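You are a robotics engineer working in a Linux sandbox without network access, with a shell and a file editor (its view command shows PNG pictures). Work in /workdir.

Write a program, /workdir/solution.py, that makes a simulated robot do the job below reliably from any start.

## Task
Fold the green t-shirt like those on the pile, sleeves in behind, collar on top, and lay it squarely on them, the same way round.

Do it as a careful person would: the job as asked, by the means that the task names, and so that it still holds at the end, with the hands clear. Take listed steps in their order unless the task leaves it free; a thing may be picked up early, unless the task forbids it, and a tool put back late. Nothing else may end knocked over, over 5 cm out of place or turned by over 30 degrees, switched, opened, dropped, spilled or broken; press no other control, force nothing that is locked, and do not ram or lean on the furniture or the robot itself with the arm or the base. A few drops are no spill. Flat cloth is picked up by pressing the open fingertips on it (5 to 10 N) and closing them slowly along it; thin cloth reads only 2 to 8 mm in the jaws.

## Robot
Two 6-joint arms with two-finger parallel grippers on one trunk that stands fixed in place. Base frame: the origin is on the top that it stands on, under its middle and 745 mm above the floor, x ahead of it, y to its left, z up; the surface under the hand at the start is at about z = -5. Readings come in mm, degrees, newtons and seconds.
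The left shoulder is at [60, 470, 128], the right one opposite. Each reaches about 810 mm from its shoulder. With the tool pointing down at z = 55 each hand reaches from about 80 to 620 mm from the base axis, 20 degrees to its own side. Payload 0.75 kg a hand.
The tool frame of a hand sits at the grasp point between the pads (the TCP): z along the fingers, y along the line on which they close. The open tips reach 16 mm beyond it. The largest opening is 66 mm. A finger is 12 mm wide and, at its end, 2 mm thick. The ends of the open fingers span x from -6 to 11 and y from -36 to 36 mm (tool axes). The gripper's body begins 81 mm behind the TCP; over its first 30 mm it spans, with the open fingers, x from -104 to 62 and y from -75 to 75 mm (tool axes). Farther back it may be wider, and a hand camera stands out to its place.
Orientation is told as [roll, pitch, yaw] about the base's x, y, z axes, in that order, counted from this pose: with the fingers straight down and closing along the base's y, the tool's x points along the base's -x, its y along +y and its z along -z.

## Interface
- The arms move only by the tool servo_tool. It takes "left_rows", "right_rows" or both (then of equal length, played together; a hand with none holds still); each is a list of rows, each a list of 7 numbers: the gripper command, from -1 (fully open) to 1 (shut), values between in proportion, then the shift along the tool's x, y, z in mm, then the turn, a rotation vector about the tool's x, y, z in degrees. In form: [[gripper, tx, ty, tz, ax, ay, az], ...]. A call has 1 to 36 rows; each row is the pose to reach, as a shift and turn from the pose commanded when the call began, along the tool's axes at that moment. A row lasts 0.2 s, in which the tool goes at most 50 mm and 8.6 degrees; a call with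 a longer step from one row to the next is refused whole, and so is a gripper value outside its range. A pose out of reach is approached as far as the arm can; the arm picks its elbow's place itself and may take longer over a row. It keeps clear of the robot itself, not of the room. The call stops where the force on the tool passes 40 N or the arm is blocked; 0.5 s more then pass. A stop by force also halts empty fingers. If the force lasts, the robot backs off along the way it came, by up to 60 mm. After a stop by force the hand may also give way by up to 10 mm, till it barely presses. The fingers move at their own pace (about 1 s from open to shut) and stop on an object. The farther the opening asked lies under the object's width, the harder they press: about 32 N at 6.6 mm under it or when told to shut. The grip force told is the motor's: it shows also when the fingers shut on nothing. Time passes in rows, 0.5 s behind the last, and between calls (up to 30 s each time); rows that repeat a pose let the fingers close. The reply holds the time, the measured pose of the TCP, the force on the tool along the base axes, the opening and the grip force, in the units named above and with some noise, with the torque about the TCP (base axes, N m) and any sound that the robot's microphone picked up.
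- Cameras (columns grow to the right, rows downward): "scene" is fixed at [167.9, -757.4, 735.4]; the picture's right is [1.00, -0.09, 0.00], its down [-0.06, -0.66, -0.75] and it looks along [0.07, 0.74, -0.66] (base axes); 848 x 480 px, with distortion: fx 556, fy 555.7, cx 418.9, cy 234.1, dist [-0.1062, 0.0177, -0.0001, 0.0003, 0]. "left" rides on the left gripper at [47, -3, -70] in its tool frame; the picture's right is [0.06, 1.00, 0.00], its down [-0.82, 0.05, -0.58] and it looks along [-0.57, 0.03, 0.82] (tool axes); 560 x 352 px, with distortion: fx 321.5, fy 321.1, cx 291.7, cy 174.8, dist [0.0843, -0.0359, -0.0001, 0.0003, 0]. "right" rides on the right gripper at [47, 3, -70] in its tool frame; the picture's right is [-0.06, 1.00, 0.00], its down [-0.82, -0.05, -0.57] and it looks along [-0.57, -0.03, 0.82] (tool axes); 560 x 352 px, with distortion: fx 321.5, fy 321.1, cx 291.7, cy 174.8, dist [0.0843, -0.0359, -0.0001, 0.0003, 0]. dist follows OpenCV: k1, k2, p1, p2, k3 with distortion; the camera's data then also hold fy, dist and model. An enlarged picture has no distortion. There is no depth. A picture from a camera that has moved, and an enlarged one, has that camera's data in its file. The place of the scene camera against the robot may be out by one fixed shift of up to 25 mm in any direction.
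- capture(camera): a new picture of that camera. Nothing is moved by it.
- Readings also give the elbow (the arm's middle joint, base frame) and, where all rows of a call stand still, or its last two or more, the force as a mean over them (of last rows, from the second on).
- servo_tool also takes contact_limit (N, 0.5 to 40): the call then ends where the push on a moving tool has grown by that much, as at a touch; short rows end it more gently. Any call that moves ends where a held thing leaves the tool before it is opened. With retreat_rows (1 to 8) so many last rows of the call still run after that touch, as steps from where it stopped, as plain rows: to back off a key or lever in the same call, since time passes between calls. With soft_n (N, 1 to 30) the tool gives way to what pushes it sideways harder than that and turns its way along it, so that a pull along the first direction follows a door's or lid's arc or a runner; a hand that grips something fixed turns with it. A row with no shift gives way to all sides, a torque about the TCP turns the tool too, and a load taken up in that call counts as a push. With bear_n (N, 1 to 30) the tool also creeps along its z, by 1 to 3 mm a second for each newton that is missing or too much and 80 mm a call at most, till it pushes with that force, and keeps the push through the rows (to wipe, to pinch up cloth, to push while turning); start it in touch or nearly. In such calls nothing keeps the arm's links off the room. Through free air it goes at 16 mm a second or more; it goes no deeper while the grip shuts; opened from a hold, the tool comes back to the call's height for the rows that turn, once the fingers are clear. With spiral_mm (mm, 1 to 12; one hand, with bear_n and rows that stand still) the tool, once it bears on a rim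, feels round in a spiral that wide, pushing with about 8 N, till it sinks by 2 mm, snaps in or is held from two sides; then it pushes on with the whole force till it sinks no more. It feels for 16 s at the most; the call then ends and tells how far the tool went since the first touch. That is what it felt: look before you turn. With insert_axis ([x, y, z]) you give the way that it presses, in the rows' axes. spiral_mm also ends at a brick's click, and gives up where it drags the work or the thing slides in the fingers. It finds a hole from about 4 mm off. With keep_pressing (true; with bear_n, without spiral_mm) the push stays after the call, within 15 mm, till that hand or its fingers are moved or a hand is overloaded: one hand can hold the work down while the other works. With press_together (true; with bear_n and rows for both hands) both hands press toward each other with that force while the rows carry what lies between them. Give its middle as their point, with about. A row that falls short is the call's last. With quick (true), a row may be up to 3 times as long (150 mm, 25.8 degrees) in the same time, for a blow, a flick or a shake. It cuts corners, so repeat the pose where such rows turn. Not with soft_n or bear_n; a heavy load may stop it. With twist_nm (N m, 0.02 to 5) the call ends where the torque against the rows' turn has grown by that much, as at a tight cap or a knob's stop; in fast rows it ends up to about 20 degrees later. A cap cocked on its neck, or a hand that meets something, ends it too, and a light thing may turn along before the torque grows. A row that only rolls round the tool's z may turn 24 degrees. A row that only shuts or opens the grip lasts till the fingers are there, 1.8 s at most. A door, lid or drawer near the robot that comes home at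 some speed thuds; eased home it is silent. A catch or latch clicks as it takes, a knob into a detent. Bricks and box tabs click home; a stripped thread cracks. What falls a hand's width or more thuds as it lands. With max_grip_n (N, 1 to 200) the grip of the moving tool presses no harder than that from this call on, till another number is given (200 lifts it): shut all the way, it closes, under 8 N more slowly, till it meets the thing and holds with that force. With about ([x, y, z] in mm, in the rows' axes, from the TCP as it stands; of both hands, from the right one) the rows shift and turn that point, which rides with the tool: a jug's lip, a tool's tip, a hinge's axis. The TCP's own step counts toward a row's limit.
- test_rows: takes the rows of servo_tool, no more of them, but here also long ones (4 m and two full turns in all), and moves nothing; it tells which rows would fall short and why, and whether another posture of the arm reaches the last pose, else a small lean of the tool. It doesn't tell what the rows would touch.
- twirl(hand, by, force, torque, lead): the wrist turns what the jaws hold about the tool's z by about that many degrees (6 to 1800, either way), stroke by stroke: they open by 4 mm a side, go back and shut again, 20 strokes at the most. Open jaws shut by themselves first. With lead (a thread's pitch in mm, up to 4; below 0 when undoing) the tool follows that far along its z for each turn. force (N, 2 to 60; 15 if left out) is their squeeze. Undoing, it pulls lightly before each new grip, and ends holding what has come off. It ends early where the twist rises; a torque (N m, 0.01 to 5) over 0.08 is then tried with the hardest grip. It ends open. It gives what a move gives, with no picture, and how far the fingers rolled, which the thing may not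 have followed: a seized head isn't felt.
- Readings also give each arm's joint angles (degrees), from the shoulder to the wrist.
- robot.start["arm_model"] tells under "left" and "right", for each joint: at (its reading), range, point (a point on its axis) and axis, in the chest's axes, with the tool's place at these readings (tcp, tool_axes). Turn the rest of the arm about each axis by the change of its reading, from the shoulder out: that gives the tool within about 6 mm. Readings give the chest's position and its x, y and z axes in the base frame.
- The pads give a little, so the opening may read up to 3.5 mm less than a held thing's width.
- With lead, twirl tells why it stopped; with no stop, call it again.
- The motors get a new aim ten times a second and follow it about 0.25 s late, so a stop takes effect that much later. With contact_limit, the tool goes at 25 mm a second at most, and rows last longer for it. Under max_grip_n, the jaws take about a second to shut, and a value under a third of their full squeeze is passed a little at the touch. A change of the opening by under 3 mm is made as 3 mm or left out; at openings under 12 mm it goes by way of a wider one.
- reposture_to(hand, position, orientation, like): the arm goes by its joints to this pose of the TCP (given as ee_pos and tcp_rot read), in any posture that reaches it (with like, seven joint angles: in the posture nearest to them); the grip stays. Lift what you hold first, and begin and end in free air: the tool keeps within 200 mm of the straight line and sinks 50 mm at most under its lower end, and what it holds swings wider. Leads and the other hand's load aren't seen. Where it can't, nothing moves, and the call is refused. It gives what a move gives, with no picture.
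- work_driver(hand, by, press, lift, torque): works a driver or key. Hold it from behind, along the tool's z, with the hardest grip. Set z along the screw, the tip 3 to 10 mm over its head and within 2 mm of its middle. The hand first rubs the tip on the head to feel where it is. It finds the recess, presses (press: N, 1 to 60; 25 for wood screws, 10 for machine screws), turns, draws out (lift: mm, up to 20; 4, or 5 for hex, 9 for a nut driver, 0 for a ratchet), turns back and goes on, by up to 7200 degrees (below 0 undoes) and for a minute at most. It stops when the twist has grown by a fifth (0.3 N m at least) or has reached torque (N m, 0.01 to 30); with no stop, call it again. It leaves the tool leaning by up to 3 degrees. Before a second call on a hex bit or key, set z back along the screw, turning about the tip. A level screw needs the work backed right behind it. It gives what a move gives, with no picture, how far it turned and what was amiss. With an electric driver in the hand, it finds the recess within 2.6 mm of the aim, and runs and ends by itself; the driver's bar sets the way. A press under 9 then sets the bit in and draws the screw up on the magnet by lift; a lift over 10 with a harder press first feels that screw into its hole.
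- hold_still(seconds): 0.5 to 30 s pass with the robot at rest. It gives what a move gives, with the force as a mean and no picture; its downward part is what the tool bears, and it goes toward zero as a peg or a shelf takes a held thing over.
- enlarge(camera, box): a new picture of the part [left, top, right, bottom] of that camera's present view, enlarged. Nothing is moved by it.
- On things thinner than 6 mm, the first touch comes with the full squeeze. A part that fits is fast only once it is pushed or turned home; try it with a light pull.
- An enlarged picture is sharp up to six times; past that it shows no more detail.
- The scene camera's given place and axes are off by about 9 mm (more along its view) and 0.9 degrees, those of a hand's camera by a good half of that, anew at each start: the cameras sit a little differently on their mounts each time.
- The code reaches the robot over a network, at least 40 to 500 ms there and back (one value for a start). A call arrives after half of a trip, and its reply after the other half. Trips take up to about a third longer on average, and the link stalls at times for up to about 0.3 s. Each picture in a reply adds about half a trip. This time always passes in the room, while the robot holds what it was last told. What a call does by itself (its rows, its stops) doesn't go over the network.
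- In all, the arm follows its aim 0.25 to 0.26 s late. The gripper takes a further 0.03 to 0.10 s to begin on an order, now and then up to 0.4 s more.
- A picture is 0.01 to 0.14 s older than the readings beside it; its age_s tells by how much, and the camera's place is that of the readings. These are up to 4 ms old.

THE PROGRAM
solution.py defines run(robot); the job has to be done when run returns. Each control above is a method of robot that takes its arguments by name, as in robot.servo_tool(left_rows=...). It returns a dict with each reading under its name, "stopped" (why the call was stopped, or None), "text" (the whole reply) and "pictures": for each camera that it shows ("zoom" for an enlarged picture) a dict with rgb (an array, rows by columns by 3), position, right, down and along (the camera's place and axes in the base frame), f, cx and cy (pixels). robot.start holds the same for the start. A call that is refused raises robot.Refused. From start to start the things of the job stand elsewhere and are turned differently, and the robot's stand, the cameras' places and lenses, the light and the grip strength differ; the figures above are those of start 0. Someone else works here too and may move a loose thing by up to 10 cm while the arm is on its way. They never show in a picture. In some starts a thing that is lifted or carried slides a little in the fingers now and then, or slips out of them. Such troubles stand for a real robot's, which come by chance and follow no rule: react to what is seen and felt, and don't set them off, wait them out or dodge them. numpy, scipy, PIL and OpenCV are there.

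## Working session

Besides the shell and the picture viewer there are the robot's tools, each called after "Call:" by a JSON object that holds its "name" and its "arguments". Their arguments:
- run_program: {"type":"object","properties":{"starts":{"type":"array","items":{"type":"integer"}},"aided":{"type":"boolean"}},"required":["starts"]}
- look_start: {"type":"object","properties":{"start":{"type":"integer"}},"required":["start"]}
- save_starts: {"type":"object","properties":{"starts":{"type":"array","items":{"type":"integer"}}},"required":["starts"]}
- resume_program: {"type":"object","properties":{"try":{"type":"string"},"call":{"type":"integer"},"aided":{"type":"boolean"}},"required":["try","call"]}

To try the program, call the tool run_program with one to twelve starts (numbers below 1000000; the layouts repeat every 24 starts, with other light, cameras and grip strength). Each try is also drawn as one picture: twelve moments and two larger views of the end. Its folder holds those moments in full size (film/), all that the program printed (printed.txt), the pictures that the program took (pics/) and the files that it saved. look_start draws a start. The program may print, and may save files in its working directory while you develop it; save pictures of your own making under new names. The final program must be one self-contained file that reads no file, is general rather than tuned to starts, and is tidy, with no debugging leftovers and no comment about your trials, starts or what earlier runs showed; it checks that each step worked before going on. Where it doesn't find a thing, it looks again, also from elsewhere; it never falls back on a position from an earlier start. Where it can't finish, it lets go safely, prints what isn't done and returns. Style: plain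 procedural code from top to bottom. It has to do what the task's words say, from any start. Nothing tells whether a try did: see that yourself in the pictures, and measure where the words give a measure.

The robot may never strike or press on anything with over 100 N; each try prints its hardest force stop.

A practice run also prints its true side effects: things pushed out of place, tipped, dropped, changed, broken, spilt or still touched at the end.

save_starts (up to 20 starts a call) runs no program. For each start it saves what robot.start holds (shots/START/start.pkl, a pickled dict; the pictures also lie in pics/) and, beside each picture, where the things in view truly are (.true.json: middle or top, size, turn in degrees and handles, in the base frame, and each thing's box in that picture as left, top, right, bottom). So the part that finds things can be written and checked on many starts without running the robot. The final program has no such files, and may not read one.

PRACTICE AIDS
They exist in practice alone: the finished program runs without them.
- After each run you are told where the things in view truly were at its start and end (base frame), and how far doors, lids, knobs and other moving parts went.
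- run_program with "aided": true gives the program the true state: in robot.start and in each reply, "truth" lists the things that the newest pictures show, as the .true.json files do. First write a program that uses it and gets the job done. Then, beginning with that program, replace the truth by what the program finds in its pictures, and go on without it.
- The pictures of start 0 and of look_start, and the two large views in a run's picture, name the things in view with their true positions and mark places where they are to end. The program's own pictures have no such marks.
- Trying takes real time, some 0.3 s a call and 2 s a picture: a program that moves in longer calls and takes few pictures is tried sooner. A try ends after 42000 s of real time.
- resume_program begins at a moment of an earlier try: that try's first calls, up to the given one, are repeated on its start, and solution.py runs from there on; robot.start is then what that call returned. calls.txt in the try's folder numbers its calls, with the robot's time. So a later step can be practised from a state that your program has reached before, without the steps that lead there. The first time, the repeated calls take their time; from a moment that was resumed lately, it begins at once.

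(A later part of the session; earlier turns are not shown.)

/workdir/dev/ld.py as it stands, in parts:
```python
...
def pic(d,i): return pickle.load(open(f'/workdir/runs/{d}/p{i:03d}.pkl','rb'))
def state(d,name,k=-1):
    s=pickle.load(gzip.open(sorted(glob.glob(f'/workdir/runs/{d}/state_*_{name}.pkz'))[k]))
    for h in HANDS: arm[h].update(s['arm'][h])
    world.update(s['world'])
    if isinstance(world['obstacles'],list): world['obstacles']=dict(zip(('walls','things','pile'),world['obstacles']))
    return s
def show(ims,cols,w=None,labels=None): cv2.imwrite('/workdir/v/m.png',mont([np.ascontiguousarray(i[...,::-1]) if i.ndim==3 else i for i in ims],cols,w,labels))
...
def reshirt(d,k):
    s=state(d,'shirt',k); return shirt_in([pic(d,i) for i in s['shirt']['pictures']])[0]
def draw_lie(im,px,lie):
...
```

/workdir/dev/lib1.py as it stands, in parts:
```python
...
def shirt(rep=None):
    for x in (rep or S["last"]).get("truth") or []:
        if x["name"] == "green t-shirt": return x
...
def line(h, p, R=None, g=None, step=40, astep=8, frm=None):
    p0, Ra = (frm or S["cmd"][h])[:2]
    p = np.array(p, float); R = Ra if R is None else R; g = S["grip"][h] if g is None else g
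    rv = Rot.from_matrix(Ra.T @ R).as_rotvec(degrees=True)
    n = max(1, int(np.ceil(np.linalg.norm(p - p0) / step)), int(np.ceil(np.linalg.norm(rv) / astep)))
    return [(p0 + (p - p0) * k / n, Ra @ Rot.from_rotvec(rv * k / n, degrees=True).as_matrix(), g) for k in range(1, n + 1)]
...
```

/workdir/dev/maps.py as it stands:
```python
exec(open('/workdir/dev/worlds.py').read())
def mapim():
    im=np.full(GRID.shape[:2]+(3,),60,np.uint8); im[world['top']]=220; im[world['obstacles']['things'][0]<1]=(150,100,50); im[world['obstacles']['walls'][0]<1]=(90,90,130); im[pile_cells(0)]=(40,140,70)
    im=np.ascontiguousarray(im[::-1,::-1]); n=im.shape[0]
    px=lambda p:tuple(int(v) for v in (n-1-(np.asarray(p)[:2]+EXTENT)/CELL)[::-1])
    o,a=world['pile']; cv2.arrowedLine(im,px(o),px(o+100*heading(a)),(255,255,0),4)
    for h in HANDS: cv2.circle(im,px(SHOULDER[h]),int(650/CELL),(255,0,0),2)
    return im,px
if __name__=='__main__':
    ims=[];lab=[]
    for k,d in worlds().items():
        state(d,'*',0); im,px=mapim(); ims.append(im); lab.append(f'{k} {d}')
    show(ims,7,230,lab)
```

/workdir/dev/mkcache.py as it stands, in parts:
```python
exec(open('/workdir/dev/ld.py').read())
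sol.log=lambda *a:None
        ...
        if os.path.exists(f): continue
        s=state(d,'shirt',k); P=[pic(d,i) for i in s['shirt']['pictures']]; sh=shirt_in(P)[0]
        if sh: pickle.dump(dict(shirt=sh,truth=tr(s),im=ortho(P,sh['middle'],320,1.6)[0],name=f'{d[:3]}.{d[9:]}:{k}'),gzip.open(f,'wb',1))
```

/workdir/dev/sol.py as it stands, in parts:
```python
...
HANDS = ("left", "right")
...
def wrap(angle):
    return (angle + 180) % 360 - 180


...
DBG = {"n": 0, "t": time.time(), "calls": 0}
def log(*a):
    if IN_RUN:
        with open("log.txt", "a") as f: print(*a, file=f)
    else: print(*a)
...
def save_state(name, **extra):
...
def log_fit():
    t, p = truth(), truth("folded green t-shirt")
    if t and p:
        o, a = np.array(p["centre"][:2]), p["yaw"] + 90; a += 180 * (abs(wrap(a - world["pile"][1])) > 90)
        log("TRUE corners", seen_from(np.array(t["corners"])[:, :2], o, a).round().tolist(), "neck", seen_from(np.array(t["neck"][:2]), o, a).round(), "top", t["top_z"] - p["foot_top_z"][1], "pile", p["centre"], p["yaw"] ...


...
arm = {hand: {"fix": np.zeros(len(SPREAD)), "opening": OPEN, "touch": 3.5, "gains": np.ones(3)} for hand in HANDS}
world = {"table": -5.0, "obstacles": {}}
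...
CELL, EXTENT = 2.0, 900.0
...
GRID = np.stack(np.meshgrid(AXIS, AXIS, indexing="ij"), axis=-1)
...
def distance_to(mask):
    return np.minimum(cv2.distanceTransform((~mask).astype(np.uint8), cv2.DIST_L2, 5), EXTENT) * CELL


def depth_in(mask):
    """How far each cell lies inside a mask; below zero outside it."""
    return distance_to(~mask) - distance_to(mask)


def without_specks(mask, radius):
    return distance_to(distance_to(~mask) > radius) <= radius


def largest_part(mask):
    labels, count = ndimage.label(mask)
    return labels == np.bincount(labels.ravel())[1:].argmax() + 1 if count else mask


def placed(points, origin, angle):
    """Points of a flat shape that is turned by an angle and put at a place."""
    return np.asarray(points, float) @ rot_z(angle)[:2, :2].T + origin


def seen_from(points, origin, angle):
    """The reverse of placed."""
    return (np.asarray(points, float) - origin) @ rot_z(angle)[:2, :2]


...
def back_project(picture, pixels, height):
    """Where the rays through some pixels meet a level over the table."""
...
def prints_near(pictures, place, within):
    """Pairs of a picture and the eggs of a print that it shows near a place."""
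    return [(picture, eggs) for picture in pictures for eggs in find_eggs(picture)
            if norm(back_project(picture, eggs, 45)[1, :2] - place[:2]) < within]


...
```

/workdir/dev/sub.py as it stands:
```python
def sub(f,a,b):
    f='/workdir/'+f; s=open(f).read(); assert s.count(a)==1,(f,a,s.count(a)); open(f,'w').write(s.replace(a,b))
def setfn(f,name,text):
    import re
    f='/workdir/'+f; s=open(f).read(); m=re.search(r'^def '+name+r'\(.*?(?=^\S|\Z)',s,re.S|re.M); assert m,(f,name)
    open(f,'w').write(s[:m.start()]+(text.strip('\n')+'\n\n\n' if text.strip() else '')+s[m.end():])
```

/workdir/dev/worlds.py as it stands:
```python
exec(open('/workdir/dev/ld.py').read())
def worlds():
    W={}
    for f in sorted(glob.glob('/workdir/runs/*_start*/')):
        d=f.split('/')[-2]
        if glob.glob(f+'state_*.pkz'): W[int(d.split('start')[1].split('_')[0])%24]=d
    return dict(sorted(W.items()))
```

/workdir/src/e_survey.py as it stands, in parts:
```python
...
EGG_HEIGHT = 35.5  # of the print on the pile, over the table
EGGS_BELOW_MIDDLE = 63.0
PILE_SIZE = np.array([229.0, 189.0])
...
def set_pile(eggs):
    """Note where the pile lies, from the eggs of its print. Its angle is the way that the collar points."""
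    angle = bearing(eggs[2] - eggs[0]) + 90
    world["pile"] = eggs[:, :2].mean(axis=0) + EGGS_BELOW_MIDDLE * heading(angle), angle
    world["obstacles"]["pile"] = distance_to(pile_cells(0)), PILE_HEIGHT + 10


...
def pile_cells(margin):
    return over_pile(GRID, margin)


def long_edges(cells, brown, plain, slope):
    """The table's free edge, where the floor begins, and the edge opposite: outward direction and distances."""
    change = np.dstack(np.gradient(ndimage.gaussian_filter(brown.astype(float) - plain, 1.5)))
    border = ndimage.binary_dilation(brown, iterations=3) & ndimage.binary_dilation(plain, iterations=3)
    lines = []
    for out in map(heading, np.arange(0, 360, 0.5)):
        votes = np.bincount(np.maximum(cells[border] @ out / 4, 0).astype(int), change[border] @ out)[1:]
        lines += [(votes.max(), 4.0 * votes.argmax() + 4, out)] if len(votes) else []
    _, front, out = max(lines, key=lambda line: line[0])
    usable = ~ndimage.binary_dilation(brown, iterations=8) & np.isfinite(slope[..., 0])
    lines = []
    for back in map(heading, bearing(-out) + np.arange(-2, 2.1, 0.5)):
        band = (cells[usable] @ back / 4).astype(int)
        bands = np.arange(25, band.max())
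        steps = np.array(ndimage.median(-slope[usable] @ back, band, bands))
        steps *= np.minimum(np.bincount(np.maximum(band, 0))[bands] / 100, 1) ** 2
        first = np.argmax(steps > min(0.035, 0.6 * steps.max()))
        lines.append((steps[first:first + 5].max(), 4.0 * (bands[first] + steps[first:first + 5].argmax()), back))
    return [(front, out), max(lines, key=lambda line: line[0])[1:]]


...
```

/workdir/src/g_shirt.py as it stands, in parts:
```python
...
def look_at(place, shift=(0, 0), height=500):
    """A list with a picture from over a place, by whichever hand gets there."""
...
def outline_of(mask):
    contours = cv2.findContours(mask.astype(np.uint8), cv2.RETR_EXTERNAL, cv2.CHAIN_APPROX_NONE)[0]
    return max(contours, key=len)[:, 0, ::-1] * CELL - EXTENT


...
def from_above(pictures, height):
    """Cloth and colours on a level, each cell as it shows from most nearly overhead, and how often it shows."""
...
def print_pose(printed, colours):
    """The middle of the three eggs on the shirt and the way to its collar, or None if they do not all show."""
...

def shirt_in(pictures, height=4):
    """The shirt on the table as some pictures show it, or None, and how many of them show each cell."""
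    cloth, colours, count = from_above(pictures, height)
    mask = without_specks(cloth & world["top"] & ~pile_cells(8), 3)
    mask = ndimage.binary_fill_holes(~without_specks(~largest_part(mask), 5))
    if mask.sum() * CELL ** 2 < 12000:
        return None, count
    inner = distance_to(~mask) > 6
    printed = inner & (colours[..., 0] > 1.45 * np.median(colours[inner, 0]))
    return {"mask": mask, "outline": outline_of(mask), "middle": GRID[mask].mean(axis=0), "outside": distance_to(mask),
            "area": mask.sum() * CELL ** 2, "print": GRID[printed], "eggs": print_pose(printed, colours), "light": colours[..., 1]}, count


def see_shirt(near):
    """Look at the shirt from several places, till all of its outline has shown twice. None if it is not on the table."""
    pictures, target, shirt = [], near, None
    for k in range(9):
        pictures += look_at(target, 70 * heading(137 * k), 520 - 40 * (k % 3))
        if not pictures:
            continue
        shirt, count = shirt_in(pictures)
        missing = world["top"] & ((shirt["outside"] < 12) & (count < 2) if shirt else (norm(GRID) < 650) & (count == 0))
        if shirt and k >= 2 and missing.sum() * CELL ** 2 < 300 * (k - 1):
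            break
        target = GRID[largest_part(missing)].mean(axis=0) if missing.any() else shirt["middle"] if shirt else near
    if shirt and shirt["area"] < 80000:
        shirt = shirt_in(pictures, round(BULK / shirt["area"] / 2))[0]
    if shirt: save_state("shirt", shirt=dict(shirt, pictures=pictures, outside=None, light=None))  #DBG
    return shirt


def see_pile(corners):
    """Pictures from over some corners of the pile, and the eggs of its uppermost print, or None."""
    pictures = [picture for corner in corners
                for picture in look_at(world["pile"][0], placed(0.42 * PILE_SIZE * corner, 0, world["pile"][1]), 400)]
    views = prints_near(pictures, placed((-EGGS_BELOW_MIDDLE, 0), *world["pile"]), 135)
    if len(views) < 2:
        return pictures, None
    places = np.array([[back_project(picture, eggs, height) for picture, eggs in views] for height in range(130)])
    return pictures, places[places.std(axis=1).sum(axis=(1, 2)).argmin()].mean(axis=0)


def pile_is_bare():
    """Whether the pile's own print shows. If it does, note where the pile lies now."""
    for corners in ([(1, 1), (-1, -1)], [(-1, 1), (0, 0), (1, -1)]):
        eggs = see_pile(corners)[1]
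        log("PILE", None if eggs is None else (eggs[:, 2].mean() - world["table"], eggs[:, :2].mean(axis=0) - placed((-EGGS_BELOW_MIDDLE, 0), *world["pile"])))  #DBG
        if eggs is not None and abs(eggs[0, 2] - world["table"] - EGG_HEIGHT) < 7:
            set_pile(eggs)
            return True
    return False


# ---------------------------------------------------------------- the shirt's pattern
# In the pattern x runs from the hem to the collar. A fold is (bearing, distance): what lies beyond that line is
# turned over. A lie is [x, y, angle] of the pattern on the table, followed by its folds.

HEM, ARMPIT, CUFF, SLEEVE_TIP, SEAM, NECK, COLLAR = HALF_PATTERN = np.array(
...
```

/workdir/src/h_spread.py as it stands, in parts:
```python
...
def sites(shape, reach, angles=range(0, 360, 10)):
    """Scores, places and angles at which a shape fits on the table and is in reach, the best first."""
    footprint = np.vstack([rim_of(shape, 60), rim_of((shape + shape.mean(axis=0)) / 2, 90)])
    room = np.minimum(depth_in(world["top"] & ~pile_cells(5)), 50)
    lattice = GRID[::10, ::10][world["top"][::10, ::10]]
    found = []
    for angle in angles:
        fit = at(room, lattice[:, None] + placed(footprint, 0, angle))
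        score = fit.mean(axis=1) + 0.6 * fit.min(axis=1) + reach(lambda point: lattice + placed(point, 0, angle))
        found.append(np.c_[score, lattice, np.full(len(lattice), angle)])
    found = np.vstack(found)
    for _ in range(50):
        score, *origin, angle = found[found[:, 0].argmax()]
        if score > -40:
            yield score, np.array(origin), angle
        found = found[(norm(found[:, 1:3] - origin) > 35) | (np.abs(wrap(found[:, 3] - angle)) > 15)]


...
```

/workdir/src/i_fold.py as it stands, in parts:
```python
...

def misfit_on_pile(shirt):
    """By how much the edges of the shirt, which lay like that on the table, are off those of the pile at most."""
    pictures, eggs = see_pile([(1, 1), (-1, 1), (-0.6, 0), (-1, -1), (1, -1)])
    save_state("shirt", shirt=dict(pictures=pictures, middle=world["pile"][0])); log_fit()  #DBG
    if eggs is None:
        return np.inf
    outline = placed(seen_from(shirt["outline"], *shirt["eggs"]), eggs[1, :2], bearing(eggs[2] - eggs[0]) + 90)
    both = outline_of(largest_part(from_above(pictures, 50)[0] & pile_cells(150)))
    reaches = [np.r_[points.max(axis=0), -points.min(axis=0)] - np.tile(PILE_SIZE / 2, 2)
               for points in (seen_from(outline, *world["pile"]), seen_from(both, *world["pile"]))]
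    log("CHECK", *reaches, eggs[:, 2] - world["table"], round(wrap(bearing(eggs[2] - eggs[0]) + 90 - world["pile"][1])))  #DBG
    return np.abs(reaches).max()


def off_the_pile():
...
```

```bash
cd /workdir && python3 - <<'E'
exec(open('dev/sub.py').read())
setfn('src/g_shirt.py','shirt_in','''
def shirt_in(pictures, where, height=4):
    """The shirt as some pictures show it in a part of the map, or None, and how many of them show each cell."""
    cloth, colours, count = from_above(pictures, height)
    mask = ndimage.binary_fill_holes(~without_specks(~largest_part(without_specks(cloth & where, 3)), 5))
    if mask.sum() * CELL ** 2 < 12000:
        return None, count
    inner = distance_to(~mask) > 6
    printed = inner & (colours[..., 0] > 1.45 * np.median(colours[inner, 0]))
    return {"mask": mask, "outline": outline_of(mask), "middle": GRID[mask].mean(axis=0), "outside": distance_to(mask),
            "area": mask.sum() * CELL ** 2, "print": GRID[printed], "eggs": print_pose(printed, colours), "light": colours[..., 1]}, count
''')
sub('src/g_shirt.py','shirt, count = shirt_in(pictures)','shirt, count = shirt_in(pictures, free_top())')
sub('src/g_shirt.py','shirt = shirt_in(pictures, round(','shirt = shirt_in(pictures, free_top(), round(')
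sub('src/e_survey.py','''def long_edges(''','''def free_top():
    return world["top"] & ~pile_cells(8)


def long_edges(''')
sub('src/h_spread.py','depth_in(world["top"] & ~pile_cells(5))','depth_in(free_top())')
setfn('src/g_shirt.py','see_pile','''
def see_pile(corners):
    """Pictures from over some corners of the pile."""
    return [picture for corner in corners
            for picture in look_at(world["pile"][0], placed(0.42 * PILE_SIZE * corner, 0, world["pile"][1]), 400)]
''')
setfn('src/g_shirt.py','pile_is_bare','''
def pile_is_bare():
    """Whether the pile's own print shows. If it does, note where the pile lies now."""
    views = []
    for corners in ([(1, 1), (-1, -1)], [(-1, 1), (0, 0), (1, -1)]):
        views += prints_near(see_pile(corners), placed((-EGGS_BELOW_MIDDLE, 0), *world["pile"]), 135)
        if len(views) > 1:
            places = np.array([[back_project(picture, eggs, height) for picture, eggs in views] for height in range(130)])
            eggs = places[places.std(axis=1).sum(axis=(1, 2)).argmin()].mean(axis=0)
            log("PILE", eggs[:, 2].mean() - world["table"], eggs[:, :2].mean(axis=0) - placed((-EGGS_BELOW_MIDDLE, 0), *world["pile"]))  #DBG
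            if abs(eggs[0, 2] - world["table"] - EGG_HEIGHT) < 7:
                set_pile(eggs)
                return True
    return False
''')
setfn('src/i_fold.py','misfit_on_pile','''
def misfit_on_pile(shirt):
    """By how much the edges of the shirt, which lay like that on the table, are off those of the pile at most."""
    pictures = see_pile([(1, 1), (-1, 1), (-0.6, 0), (-1, -1), (1, -1)])
    both = pictures and shirt_in(pictures, pile_cells(150), 55)[0]
    save_state("shirt", shirt=dict(pictures=pictures, middle=world["pile"][0])); log_fit()  #DBG
    if not (both and both["eggs"]):
        return np.inf
    outline = placed(seen_from(shirt["outline"], *shirt["eggs"]), *both["eggs"])
    reaches = [np.r_[points.max(axis=0), -points.min(axis=0)] - np.tile(PILE_SIZE / 2, 2)
               for points in (seen_from(outline, *world["pile"]), seen_from(both["outline"], *world["pile"]))]
    log("CHECK", *reaches, seen_from(both["eggs"][0], *world["pile"]), round(wrap(both["eggs"][1] - world["pile"][1])))  #DBG
    return np.abs(reaches).max()
''')
sub('dev/mkcache.py','shirt_in(P)[0]','shirt_in(P,free_top())[0]')
sub('dev/ld.py',"['pictures']])[0]","['pictures']],free_top())[0]")
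E
dev/build.sh; grep -n "shirt_in(" dev/t_*.py | cut -c1-150; cat > dev/t_chk.py <<'E'
exec(open('/workdir/dev/ld.py').read())
for n in sys.argv[1].split(','):
    r,k=n.split(':'); r,s=r.split('.'); d=f'{r}_start{s}'; st=state(d,'shirt',int(k)-1); sh=shirt_in([pic(d,i) for i in st['shirt']['pictures']],free_top(),18)[0]
    st=state(d,'shirt',int(k)); P=[pic(d,i) for i in st['shirt']['pictures']]; sol.see_pile=lambda c:P; DBG['truth']=st['truth']
    print(n,sol.misfit_on_pile(sh))
E
python3 dev/t_chk.py 034.2:1,$(python3 dev/idx.py 033 onto 0 | sed 's/\([0-9]*:\)/033.\1/g'); python3 dev/rev.py | tail -8
```

```text
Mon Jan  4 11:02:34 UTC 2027
dev/t_plan.py:9:    mask,count=shirt_in([pic(d,i) for i in s['heap']]); shirt={"mask": mask, "outline": outline_of(mask), "middle": GRID[mask].mean(ax
TRUE corners [[90.0, 88.0], [-98.0, 82.0], [-97.0, -93.0], [94.0, -106.0]] neck [102. -16.] top 42.0 pile [94.0, -242.0, 22.0] -96.0
CHECK [  3.4  -5.4 -14.9  20.5] [-3.2 -2.2 -0.2 17. ] [-45.6 -15.1] -2
034.2:1 20.531504235889997
TRUE corners [[89.0, 89.0], [-99.0, 70.0], [-99.0, -94.0], [114.0, -68.0]] neck [106.   6.] top 41.0 pile [18.0, -197.0, 22.0] -121.0
CHECK [ 6.8  3.9 -3.5 -3.9] [4.3 4.3 2.4 7. ] [-38.7 -15.7] 1
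033.30:13 6.961530361551965
TRUE corners [[105.0, -86.0], [86.0, 110.0], [-91.0, 74.0], [-90.0, -81.0]] neck [109. -20.] top 45.0 pile [101.0, -200.0, 26.0] -72.0
CHECK [-6.5 14.4  0.  -4.2] [-1.4  9.6  1.6  3.8] [-56.1 -14.9] -2
033.32:11 14.383794074644811
TRUE corners [[123.0, -69.0], [98.0, 110.0], [-101.0, 71.0], [-65.0, -81.0]] neck [118.  36.] top 39.0 pile [81.0, -195.0, 26.0] -89.0
CHECK [10.4 15.2 -4.5 -8.4] [17.  14.4 -3.   4.6] [-40.5  -1.9] 14
033.34:17 16.980966757700514
TRUE corners [[80.0, 121.0], [-93.0, 32.0], [-74.0, -87.0], [91.0, -82.0]] neck [107.  51.] top 58.0 pile [188.0, -169.0, 28.0] -97.0
CHECK [ 6.5 26.5 -0.2  0.5] [ 1.9 20.9  1.8  2. ] [-38.4   5.7] 15
033.41:9 26.46199074370419
TRUE corners [[61.0, 110.0], [-92.0, 33.0], [-88.0, -85.0], [125.0, -47.0]] neck [107.  30.] top 52.0 pile [189.0, -168.0, 28.0] -97.0
CHECK [ 2.7 14.4  1.5 -5.4] [ 8.3 15.3  2.4  2.3] [-44.  -13.2] 7
033.41:20 15.337741371571624
TRUE corners [[115.0, 66.0], [-80.0, 37.0], [-103.0, -86.0], [121.0, -78.0]] neck [124. -12.] top 47.0 pile [76.0, -252.0, 30.0] -95.0
CHECK [10.  13.6 -2.7 12.7] [ 7.9 -8.7  0.8  8.9] [-28.  -13.2] -1
033.46:11 13.564156210256243
TRUE corners [[121.0, -66.0], [101.0, 101.0], [-93.0, 58.0], [-96.0, -75.0]] neck [119.  25.] top 53.0 pile [76.0, -252.0, 30.0] -95.0
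CHECK [  8.8   8.2  -5.7 -12.1] [3.5 2.2 0.8 4.1] [-41.9   7.4] 4
033.46:23 12.05107586479562Traceback (most recent call last):
  File "/workdir/dev/rev.py", line 5, in <module>
    P=[pic(d,i) for i in s['around']]; set_pile(s['eggs']); m=map_table(P); print(world['pile'])
                                                              ~~~~~~~~~^^^
  File "/workdir/dev/sol.py", line 681, in map_table
    views = [on_map(picture, np.log(cv2.GaussianBlur(picture["rgb"].astype(np.float32), (0, 0), 2) + 5),
             ~~~~~~^^^^^^^^^^^^^^^^^^^^^^^^^^^^^^^^^^^^^^^^^^^^^^^^^^^^^^^^^^^^^^^^^^^^^^^^^^^^^^^^^^^^^
                    above(cells)) for picture in own]
                    ^^^^^^^^^^^^^
  File "/workdir/dev/sol.py", line 482, in on_map
    return sample(image, pixels), sample(in_view(picture) * 255, pixels) == 255
                                         ~~~~~~~^^^^^^^^^
  File "/workdir/dev/sol.py", line 467, in in_view
    covered = arm[picture["hand"]]["fingers"].copy()
              ~~~~~~~~~~~~~~~~~~~~^^^^^^^^^^^
KeyError: 'fingers'
```

View /workdir/v/m.png

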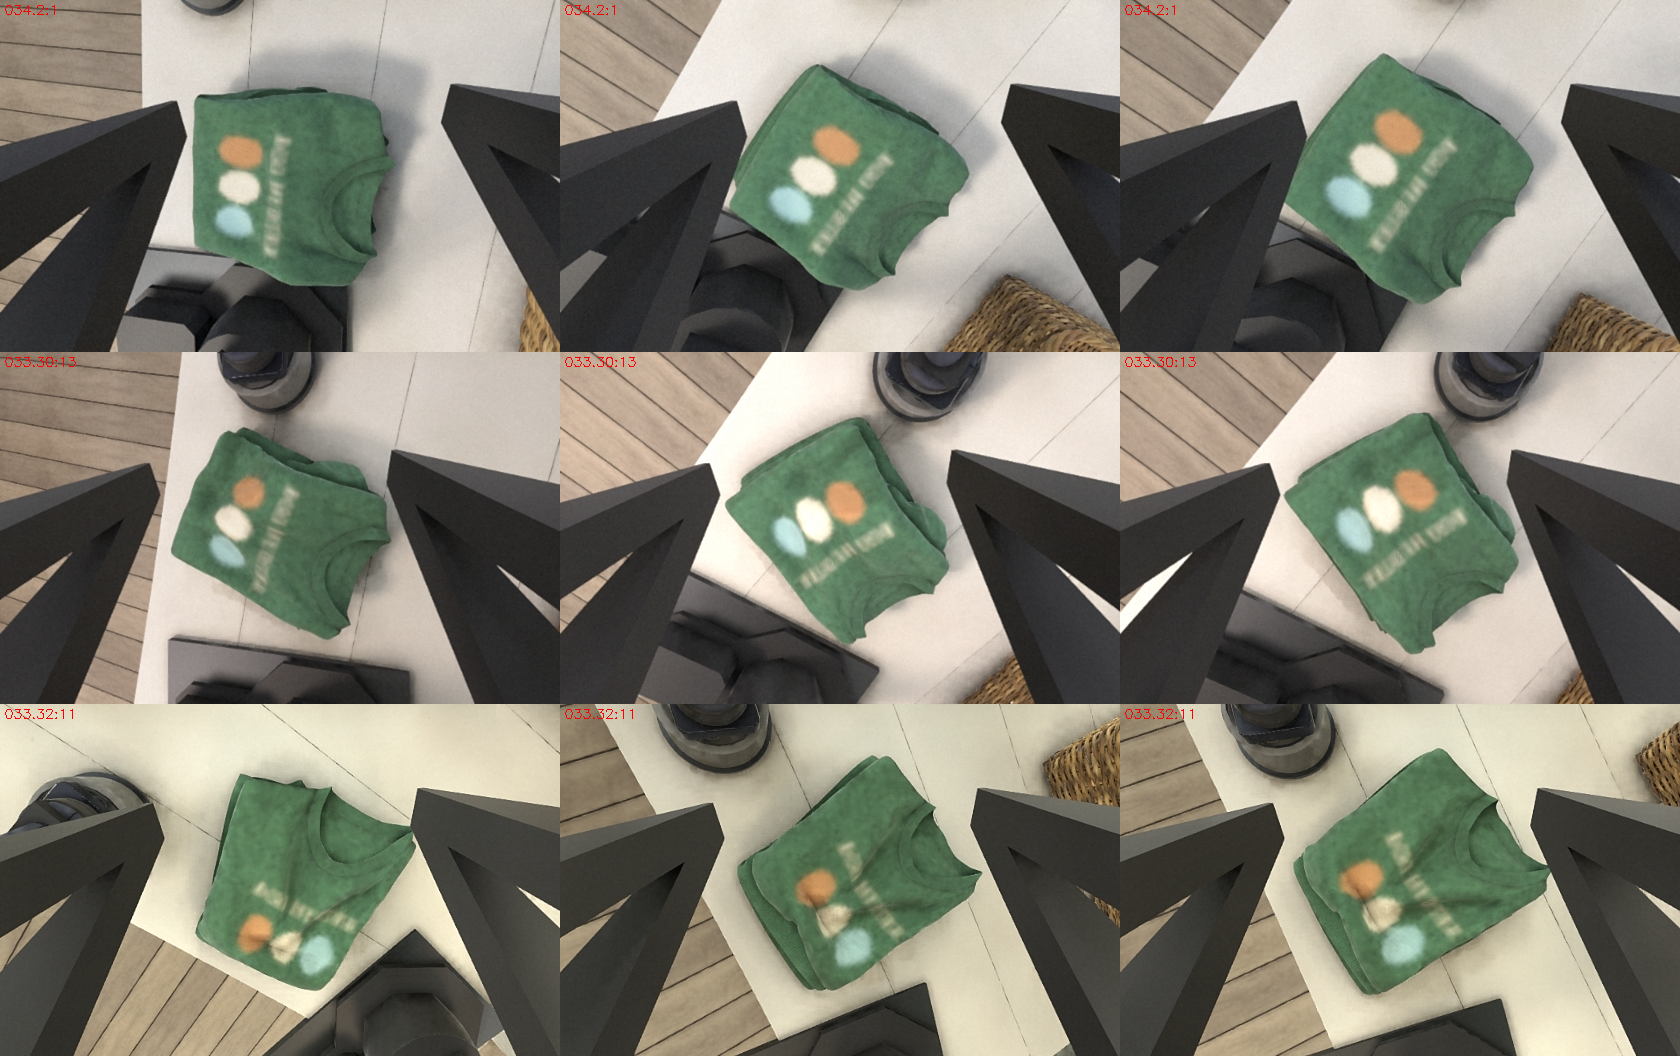

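```bash
cd /workdir && cat > dev/rev.py <<'E'
__name__='x'; exec(open('/workdir/dev/maps.py').read())
def loadw(k):
    s=pickle.load(gzip.open(f'/workdir/cache/world{k}.pkw'))
    for h in HANDS: arm[h].update(s['arm'][h])
    world.update(s['world'])
E
python3 - <<'E'
exec(open('/workdir/dev/rev.py').read())
ims=[];lab=[]
for k in (3,12,15,18):
    loadw(k); print(world['pile'])
    im,px=mapim()
    for v in range(-600,601,200): cv2.line(im,px((v,-900)),px((v,900)),(130,130,130),1); cv2.line(im,px((-900,v)),px((900,v)),(130,130,130),1)
    ims.append(im[180:760,100:800]); lab.append(str(k))
for k in (3,12,15,18):
    f=glob.glob(f'shots/{k}/pics/*scene.png')[0]; im=cv2.imread(f)[...,::-1]; ims.append(cv2.copyMakeBorder(im,0,222,0,0,0)); lab.append(str(k))
show(ims,4,480,lab)
E
```

```text
(array([ 41.5, 217.5]), np.float64(203.53694378329865))
(array([-55.9, 210.3]), np.float64(219.97481610435722))
(array([ 51.3, 196.5]), np.float64(201.72685706451688))
(array([-38.8, 151.7]), np.float64(190.87829753591956))
```

View /workdir/v/m.png

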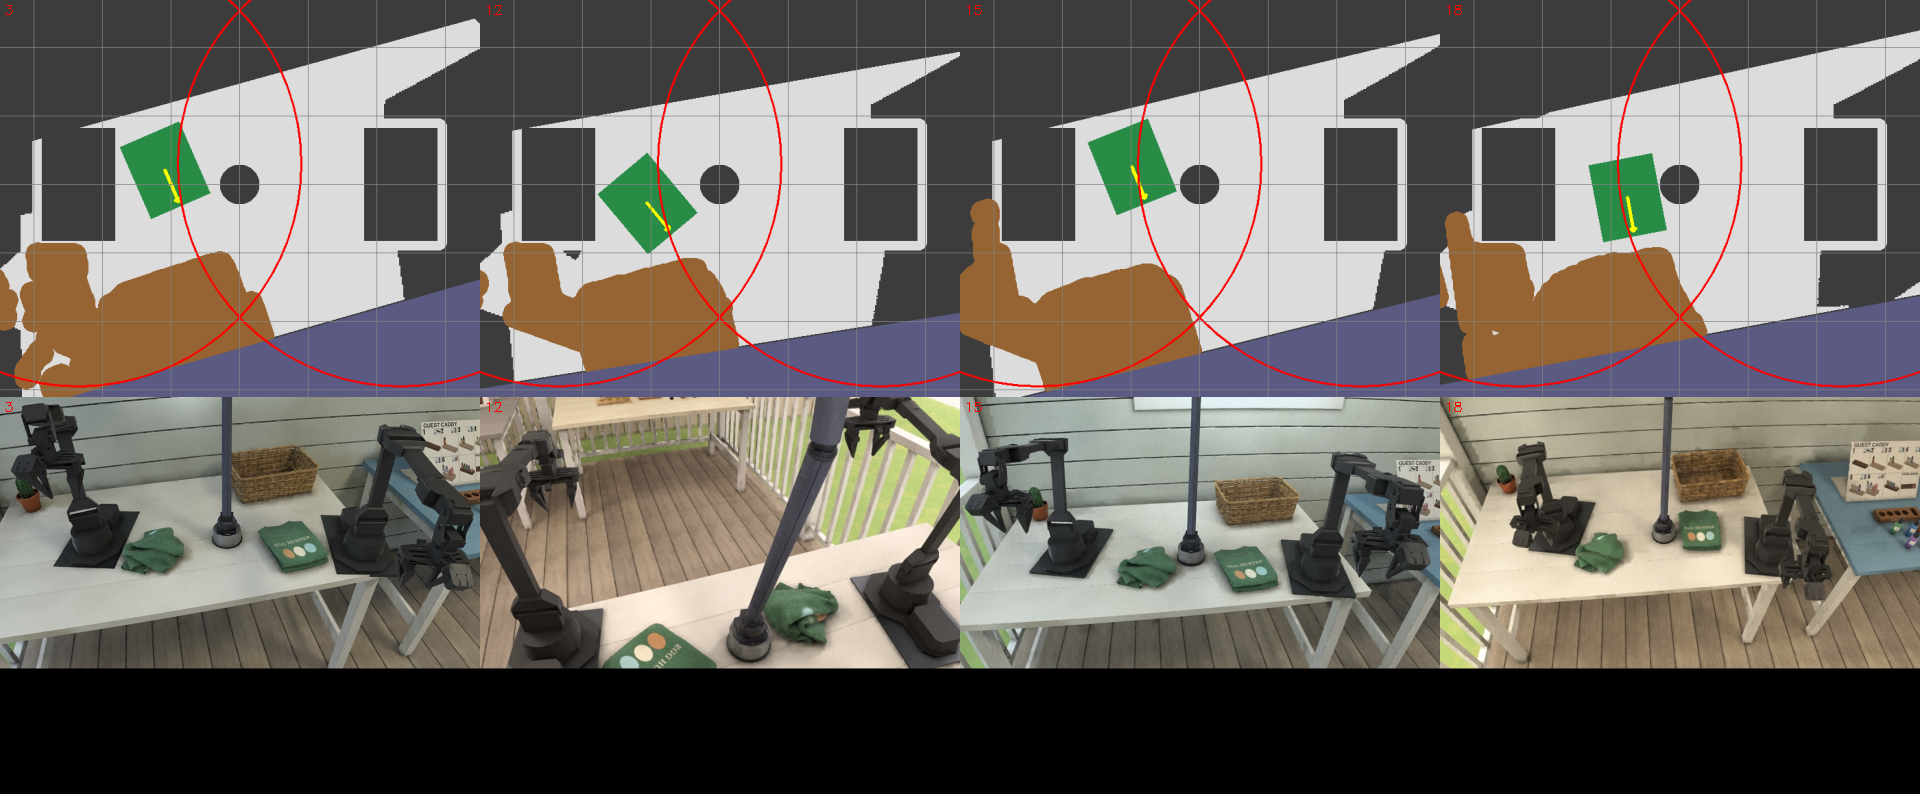

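Call:
{"name": "save_starts", "arguments": {"starts": [27,36,39,42,51,60,63,66,75,84,87,90,26,28,29,31,33,37,43,45]}}

```text
shots/27: start.pkl, pics/000_scene.true.json, pics/000_right.true.json, pics/000_left.true.json
shots/36: start.pkl, pics/000_scene.true.json, pics/000_right.true.json, pics/000_left.true.json
shots/39: start.pkl, pics/000_scene.true.json, pics/000_right.true.json, pics/000_left.true.json
shots/42: start.pkl, pics/000_scene.true.json, pics/000_right.true.json, pics/000_left.true.json
shots/51: start.pkl, pics/000_scene.true.json, pics/000_right.true.json, pics/000_left.true.json
shots/60: start.pkl, pics/000_scene.true.json, pics/000_right.true.json, pics/000_left.true.json
shots/63: start.pkl, pics/000_scene.true.json, pics/000_right.true.json, pics/000_left.true.json
shots/66: start.pkl, pics/000_scene.true.json, pics/000_right.true.json, pics/000_left.true.json
shots/75: start.pkl, pics/000_scene.true.json, pics/000_right.true.json, pics/000_left.true.json
shots/84: start.pkl, pics/000_scene.true.json, pics/000_right.true.json, pics/000_left.true.json
shots/87: start.pkl, pics/000_scene.true.json, pics/000_right.true.json, pics/000_left.true.json
shots/90: start.pkl, pics/000_scene.true.json, pics/000_right.true.json, pics/000_left.true.json
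shots/26: start.pkl, pics/000_scene.true.json, pics/000_right.true.json, pics/000_left.true.json
shots/28: start.pkl, pics/000_scene.true.json, pics/000_right.true.json, pics/000_left.true.json
shots/29: start.pkl, pics/000_scene.true.json, pics/000_right.true.json, pics/000_left.true.json
shots/31: start.pkl, pics/000_scene.true.json, pics/000_right.true.json, pics/000_left.true.json
shots/33: start.pkl, pics/000_scene.true.json, pics/000_right.true.json, pics/000_left.true.json
shots/37: start.pkl, pics/000_scene.true.json, pics/000_right.true.json, pics/000_left.true.json
shots/43: start.pkl, pics/000_scene.true.json, pics/000_right.true.json, pics/000_left.true.json
shots/45: start.pkl, pics/000_scene.true.json, pics/000_right.true.json, pics/000_left.true.json
```

```bash
cd /workdir && cat dev/worlds.py dev/why.py; python3 -c "
import scipy,numpy;print(scipy.__version__,numpy.__version__)"; ls shots/27 shots/27/pics; python3 - <<'E'
import json,glob
for k in sorted(map(int,[d.split('/')[1] for d in glob.glob('shots/*')]),key=lambda k:(k%24,k)):
    T={}
    for f in glob.glob(f'shots/{k}/pics/*.true.json'):
        j=json.load(open(f)); j=j if isinstance(j,list) else j.get('things',j)
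        for t in j: T[t['name']]=t
    p=T.get('folded green t-shirt'); b=[t for n,t in T.items() if 'basket' in n]
    if k%24 in(3,12,15,18) or k>24: print(k%24,k,p and (p['centre'][:2],p['yaw']),b and (b[0]['centre'][:2],b[0].get('yaw')),T.get('green t-shirt',{}).get('centre'))
E
```

```text
exec(open('/workdir/dev/ld.py').read())
def worlds():
    W={}
    for f in sorted(glob.glob('/workdir/runs/*_start*/')):
        d=f.split('/')[-2]
        if glob.glob(f+'state_*.pkz'): W[int(d.split('start')[1].split('_')[0])%24]=d
    return dict(sorted(W.items()))
# exec after ld.py: makes plan_carry report why it fails
import collections
WHY=collections.Counter(); _pc=sol.plan_carry
def why_pc(grasps,stops,paces,calm=0):
    p=_pc(grasps,stops,paces,calm)
    if p: WHY['ok tw%d'%(p['twist']//20*20)]+=1; return p
    ways={}
    for h,g in grasps.items():
        P=[q for _,q in pinch_poses(h,g)]
        if not P: WHY[h+' nopinch']+=1; return
        n=[max(k for k in range(len(stops[h])+1) if poses_along(h,q,stops[h][:k])) for q in P]
        if max(n)<len(stops[h]): WHY[f'{h} stop{max(n)}']+=1; return
        ways[h]=poses_along(h,P[np.argmax(n)],stops[h])
    WHY['mast' if not passes_mast(stops) else 'rows' if not all(rows_through({h:w},paces,calm) for h,w in ways.items()) else 'arms' if not rows_through(ways,paces,calm) else 'away/down']+=1
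    sol.DBG['ways']=ways
sol.plan_carry=why_pc
1.16.1 2.3.5
shots/27:
pics
start.pkl

shots/27/pics:
000_left.json
000_left.png
000_left.true.json
000_right.json
000_right.png
000_right.true.json
000_scene.json
000_scene.png
000_scene.true.json
2 26 ([92.0, -251.0], -98.0) ([459.0, -429.0], -92.0) [164.0, 107.0, 17.0]
3 3 None [] [84.0, -240.0, 19.0]
3 27 None [] [84.0, -240.0, 17.0]
3 51 None [] [84.0, -240.0, 15.0]
3 75 None [] [84.0, -240.0, 15.0]
4 28 ([200.0, -212.0], -93.0) ([474.0, -320.0], -93.0) [157.0, 136.0, 12.0]
5 29 ([166.0, -224.0], -102.0) ([583.0, -278.0], -78.0) [125.0, 191.0, 21.0]
7 31 ([168.0, -185.0], -87.0) ([540.0, -311.0], -85.0) [142.0, 130.0, 19.0]
9 33 ([165.0, -220.0], -91.0) ([524.0, -251.0], -80.0) [99.0, 229.0, 19.0]
12 12 None [] [68.0, -156.0, 16.0]
12 36 None [] [68.0, -156.0, 18.0]
12 60 None [] [68.0, -156.0, 13.0]
12 84 None [] [68.0, -156.0, 12.0]
13 37 ([121.0, -272.0], -111.0) [] [173.0, 47.0, 19.0]
15 15 None [] [90.0, -145.0, 12.0]
15 39 ([105.0, -218.0], -72.0) ([557.0, -274.0], -73.0) [68.0, 130.0, 16.0]
15 63 ([105.0, -218.0], -72.0) ([557.0, -274.0], -73.0) [68.0, 130.0, 13.0]
15 87 ([105.0, -218.0], -72.0) ([557.0, -274.0], -73.0) [68.0, 130.0, 14.0]
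18 18 None [] [139.0, -250.0, 16.0]
18 42 ([199.0, -182.0], -82.0) ([516.0, -193.0], -73.0) [18.0, 234.0, 21.0]
18 66 ([199.0, -182.0], -82.0) ([516.0, -193.0], -73.0) [18.0, 234.0, 21.0]
18 90 ([199.0, -182.0], -82.0) ([516.0, -193.0], -73.0) [18.0, 234.0, 19.0]
19 43 ([61.0, -235.0], -70.0) [] [126.0, 107.0, 21.0]
21 45 ([168.0, -167.0], -85.0) ([478.0, -303.0], -86.0) [88.0, 206.0, 20.0]
```

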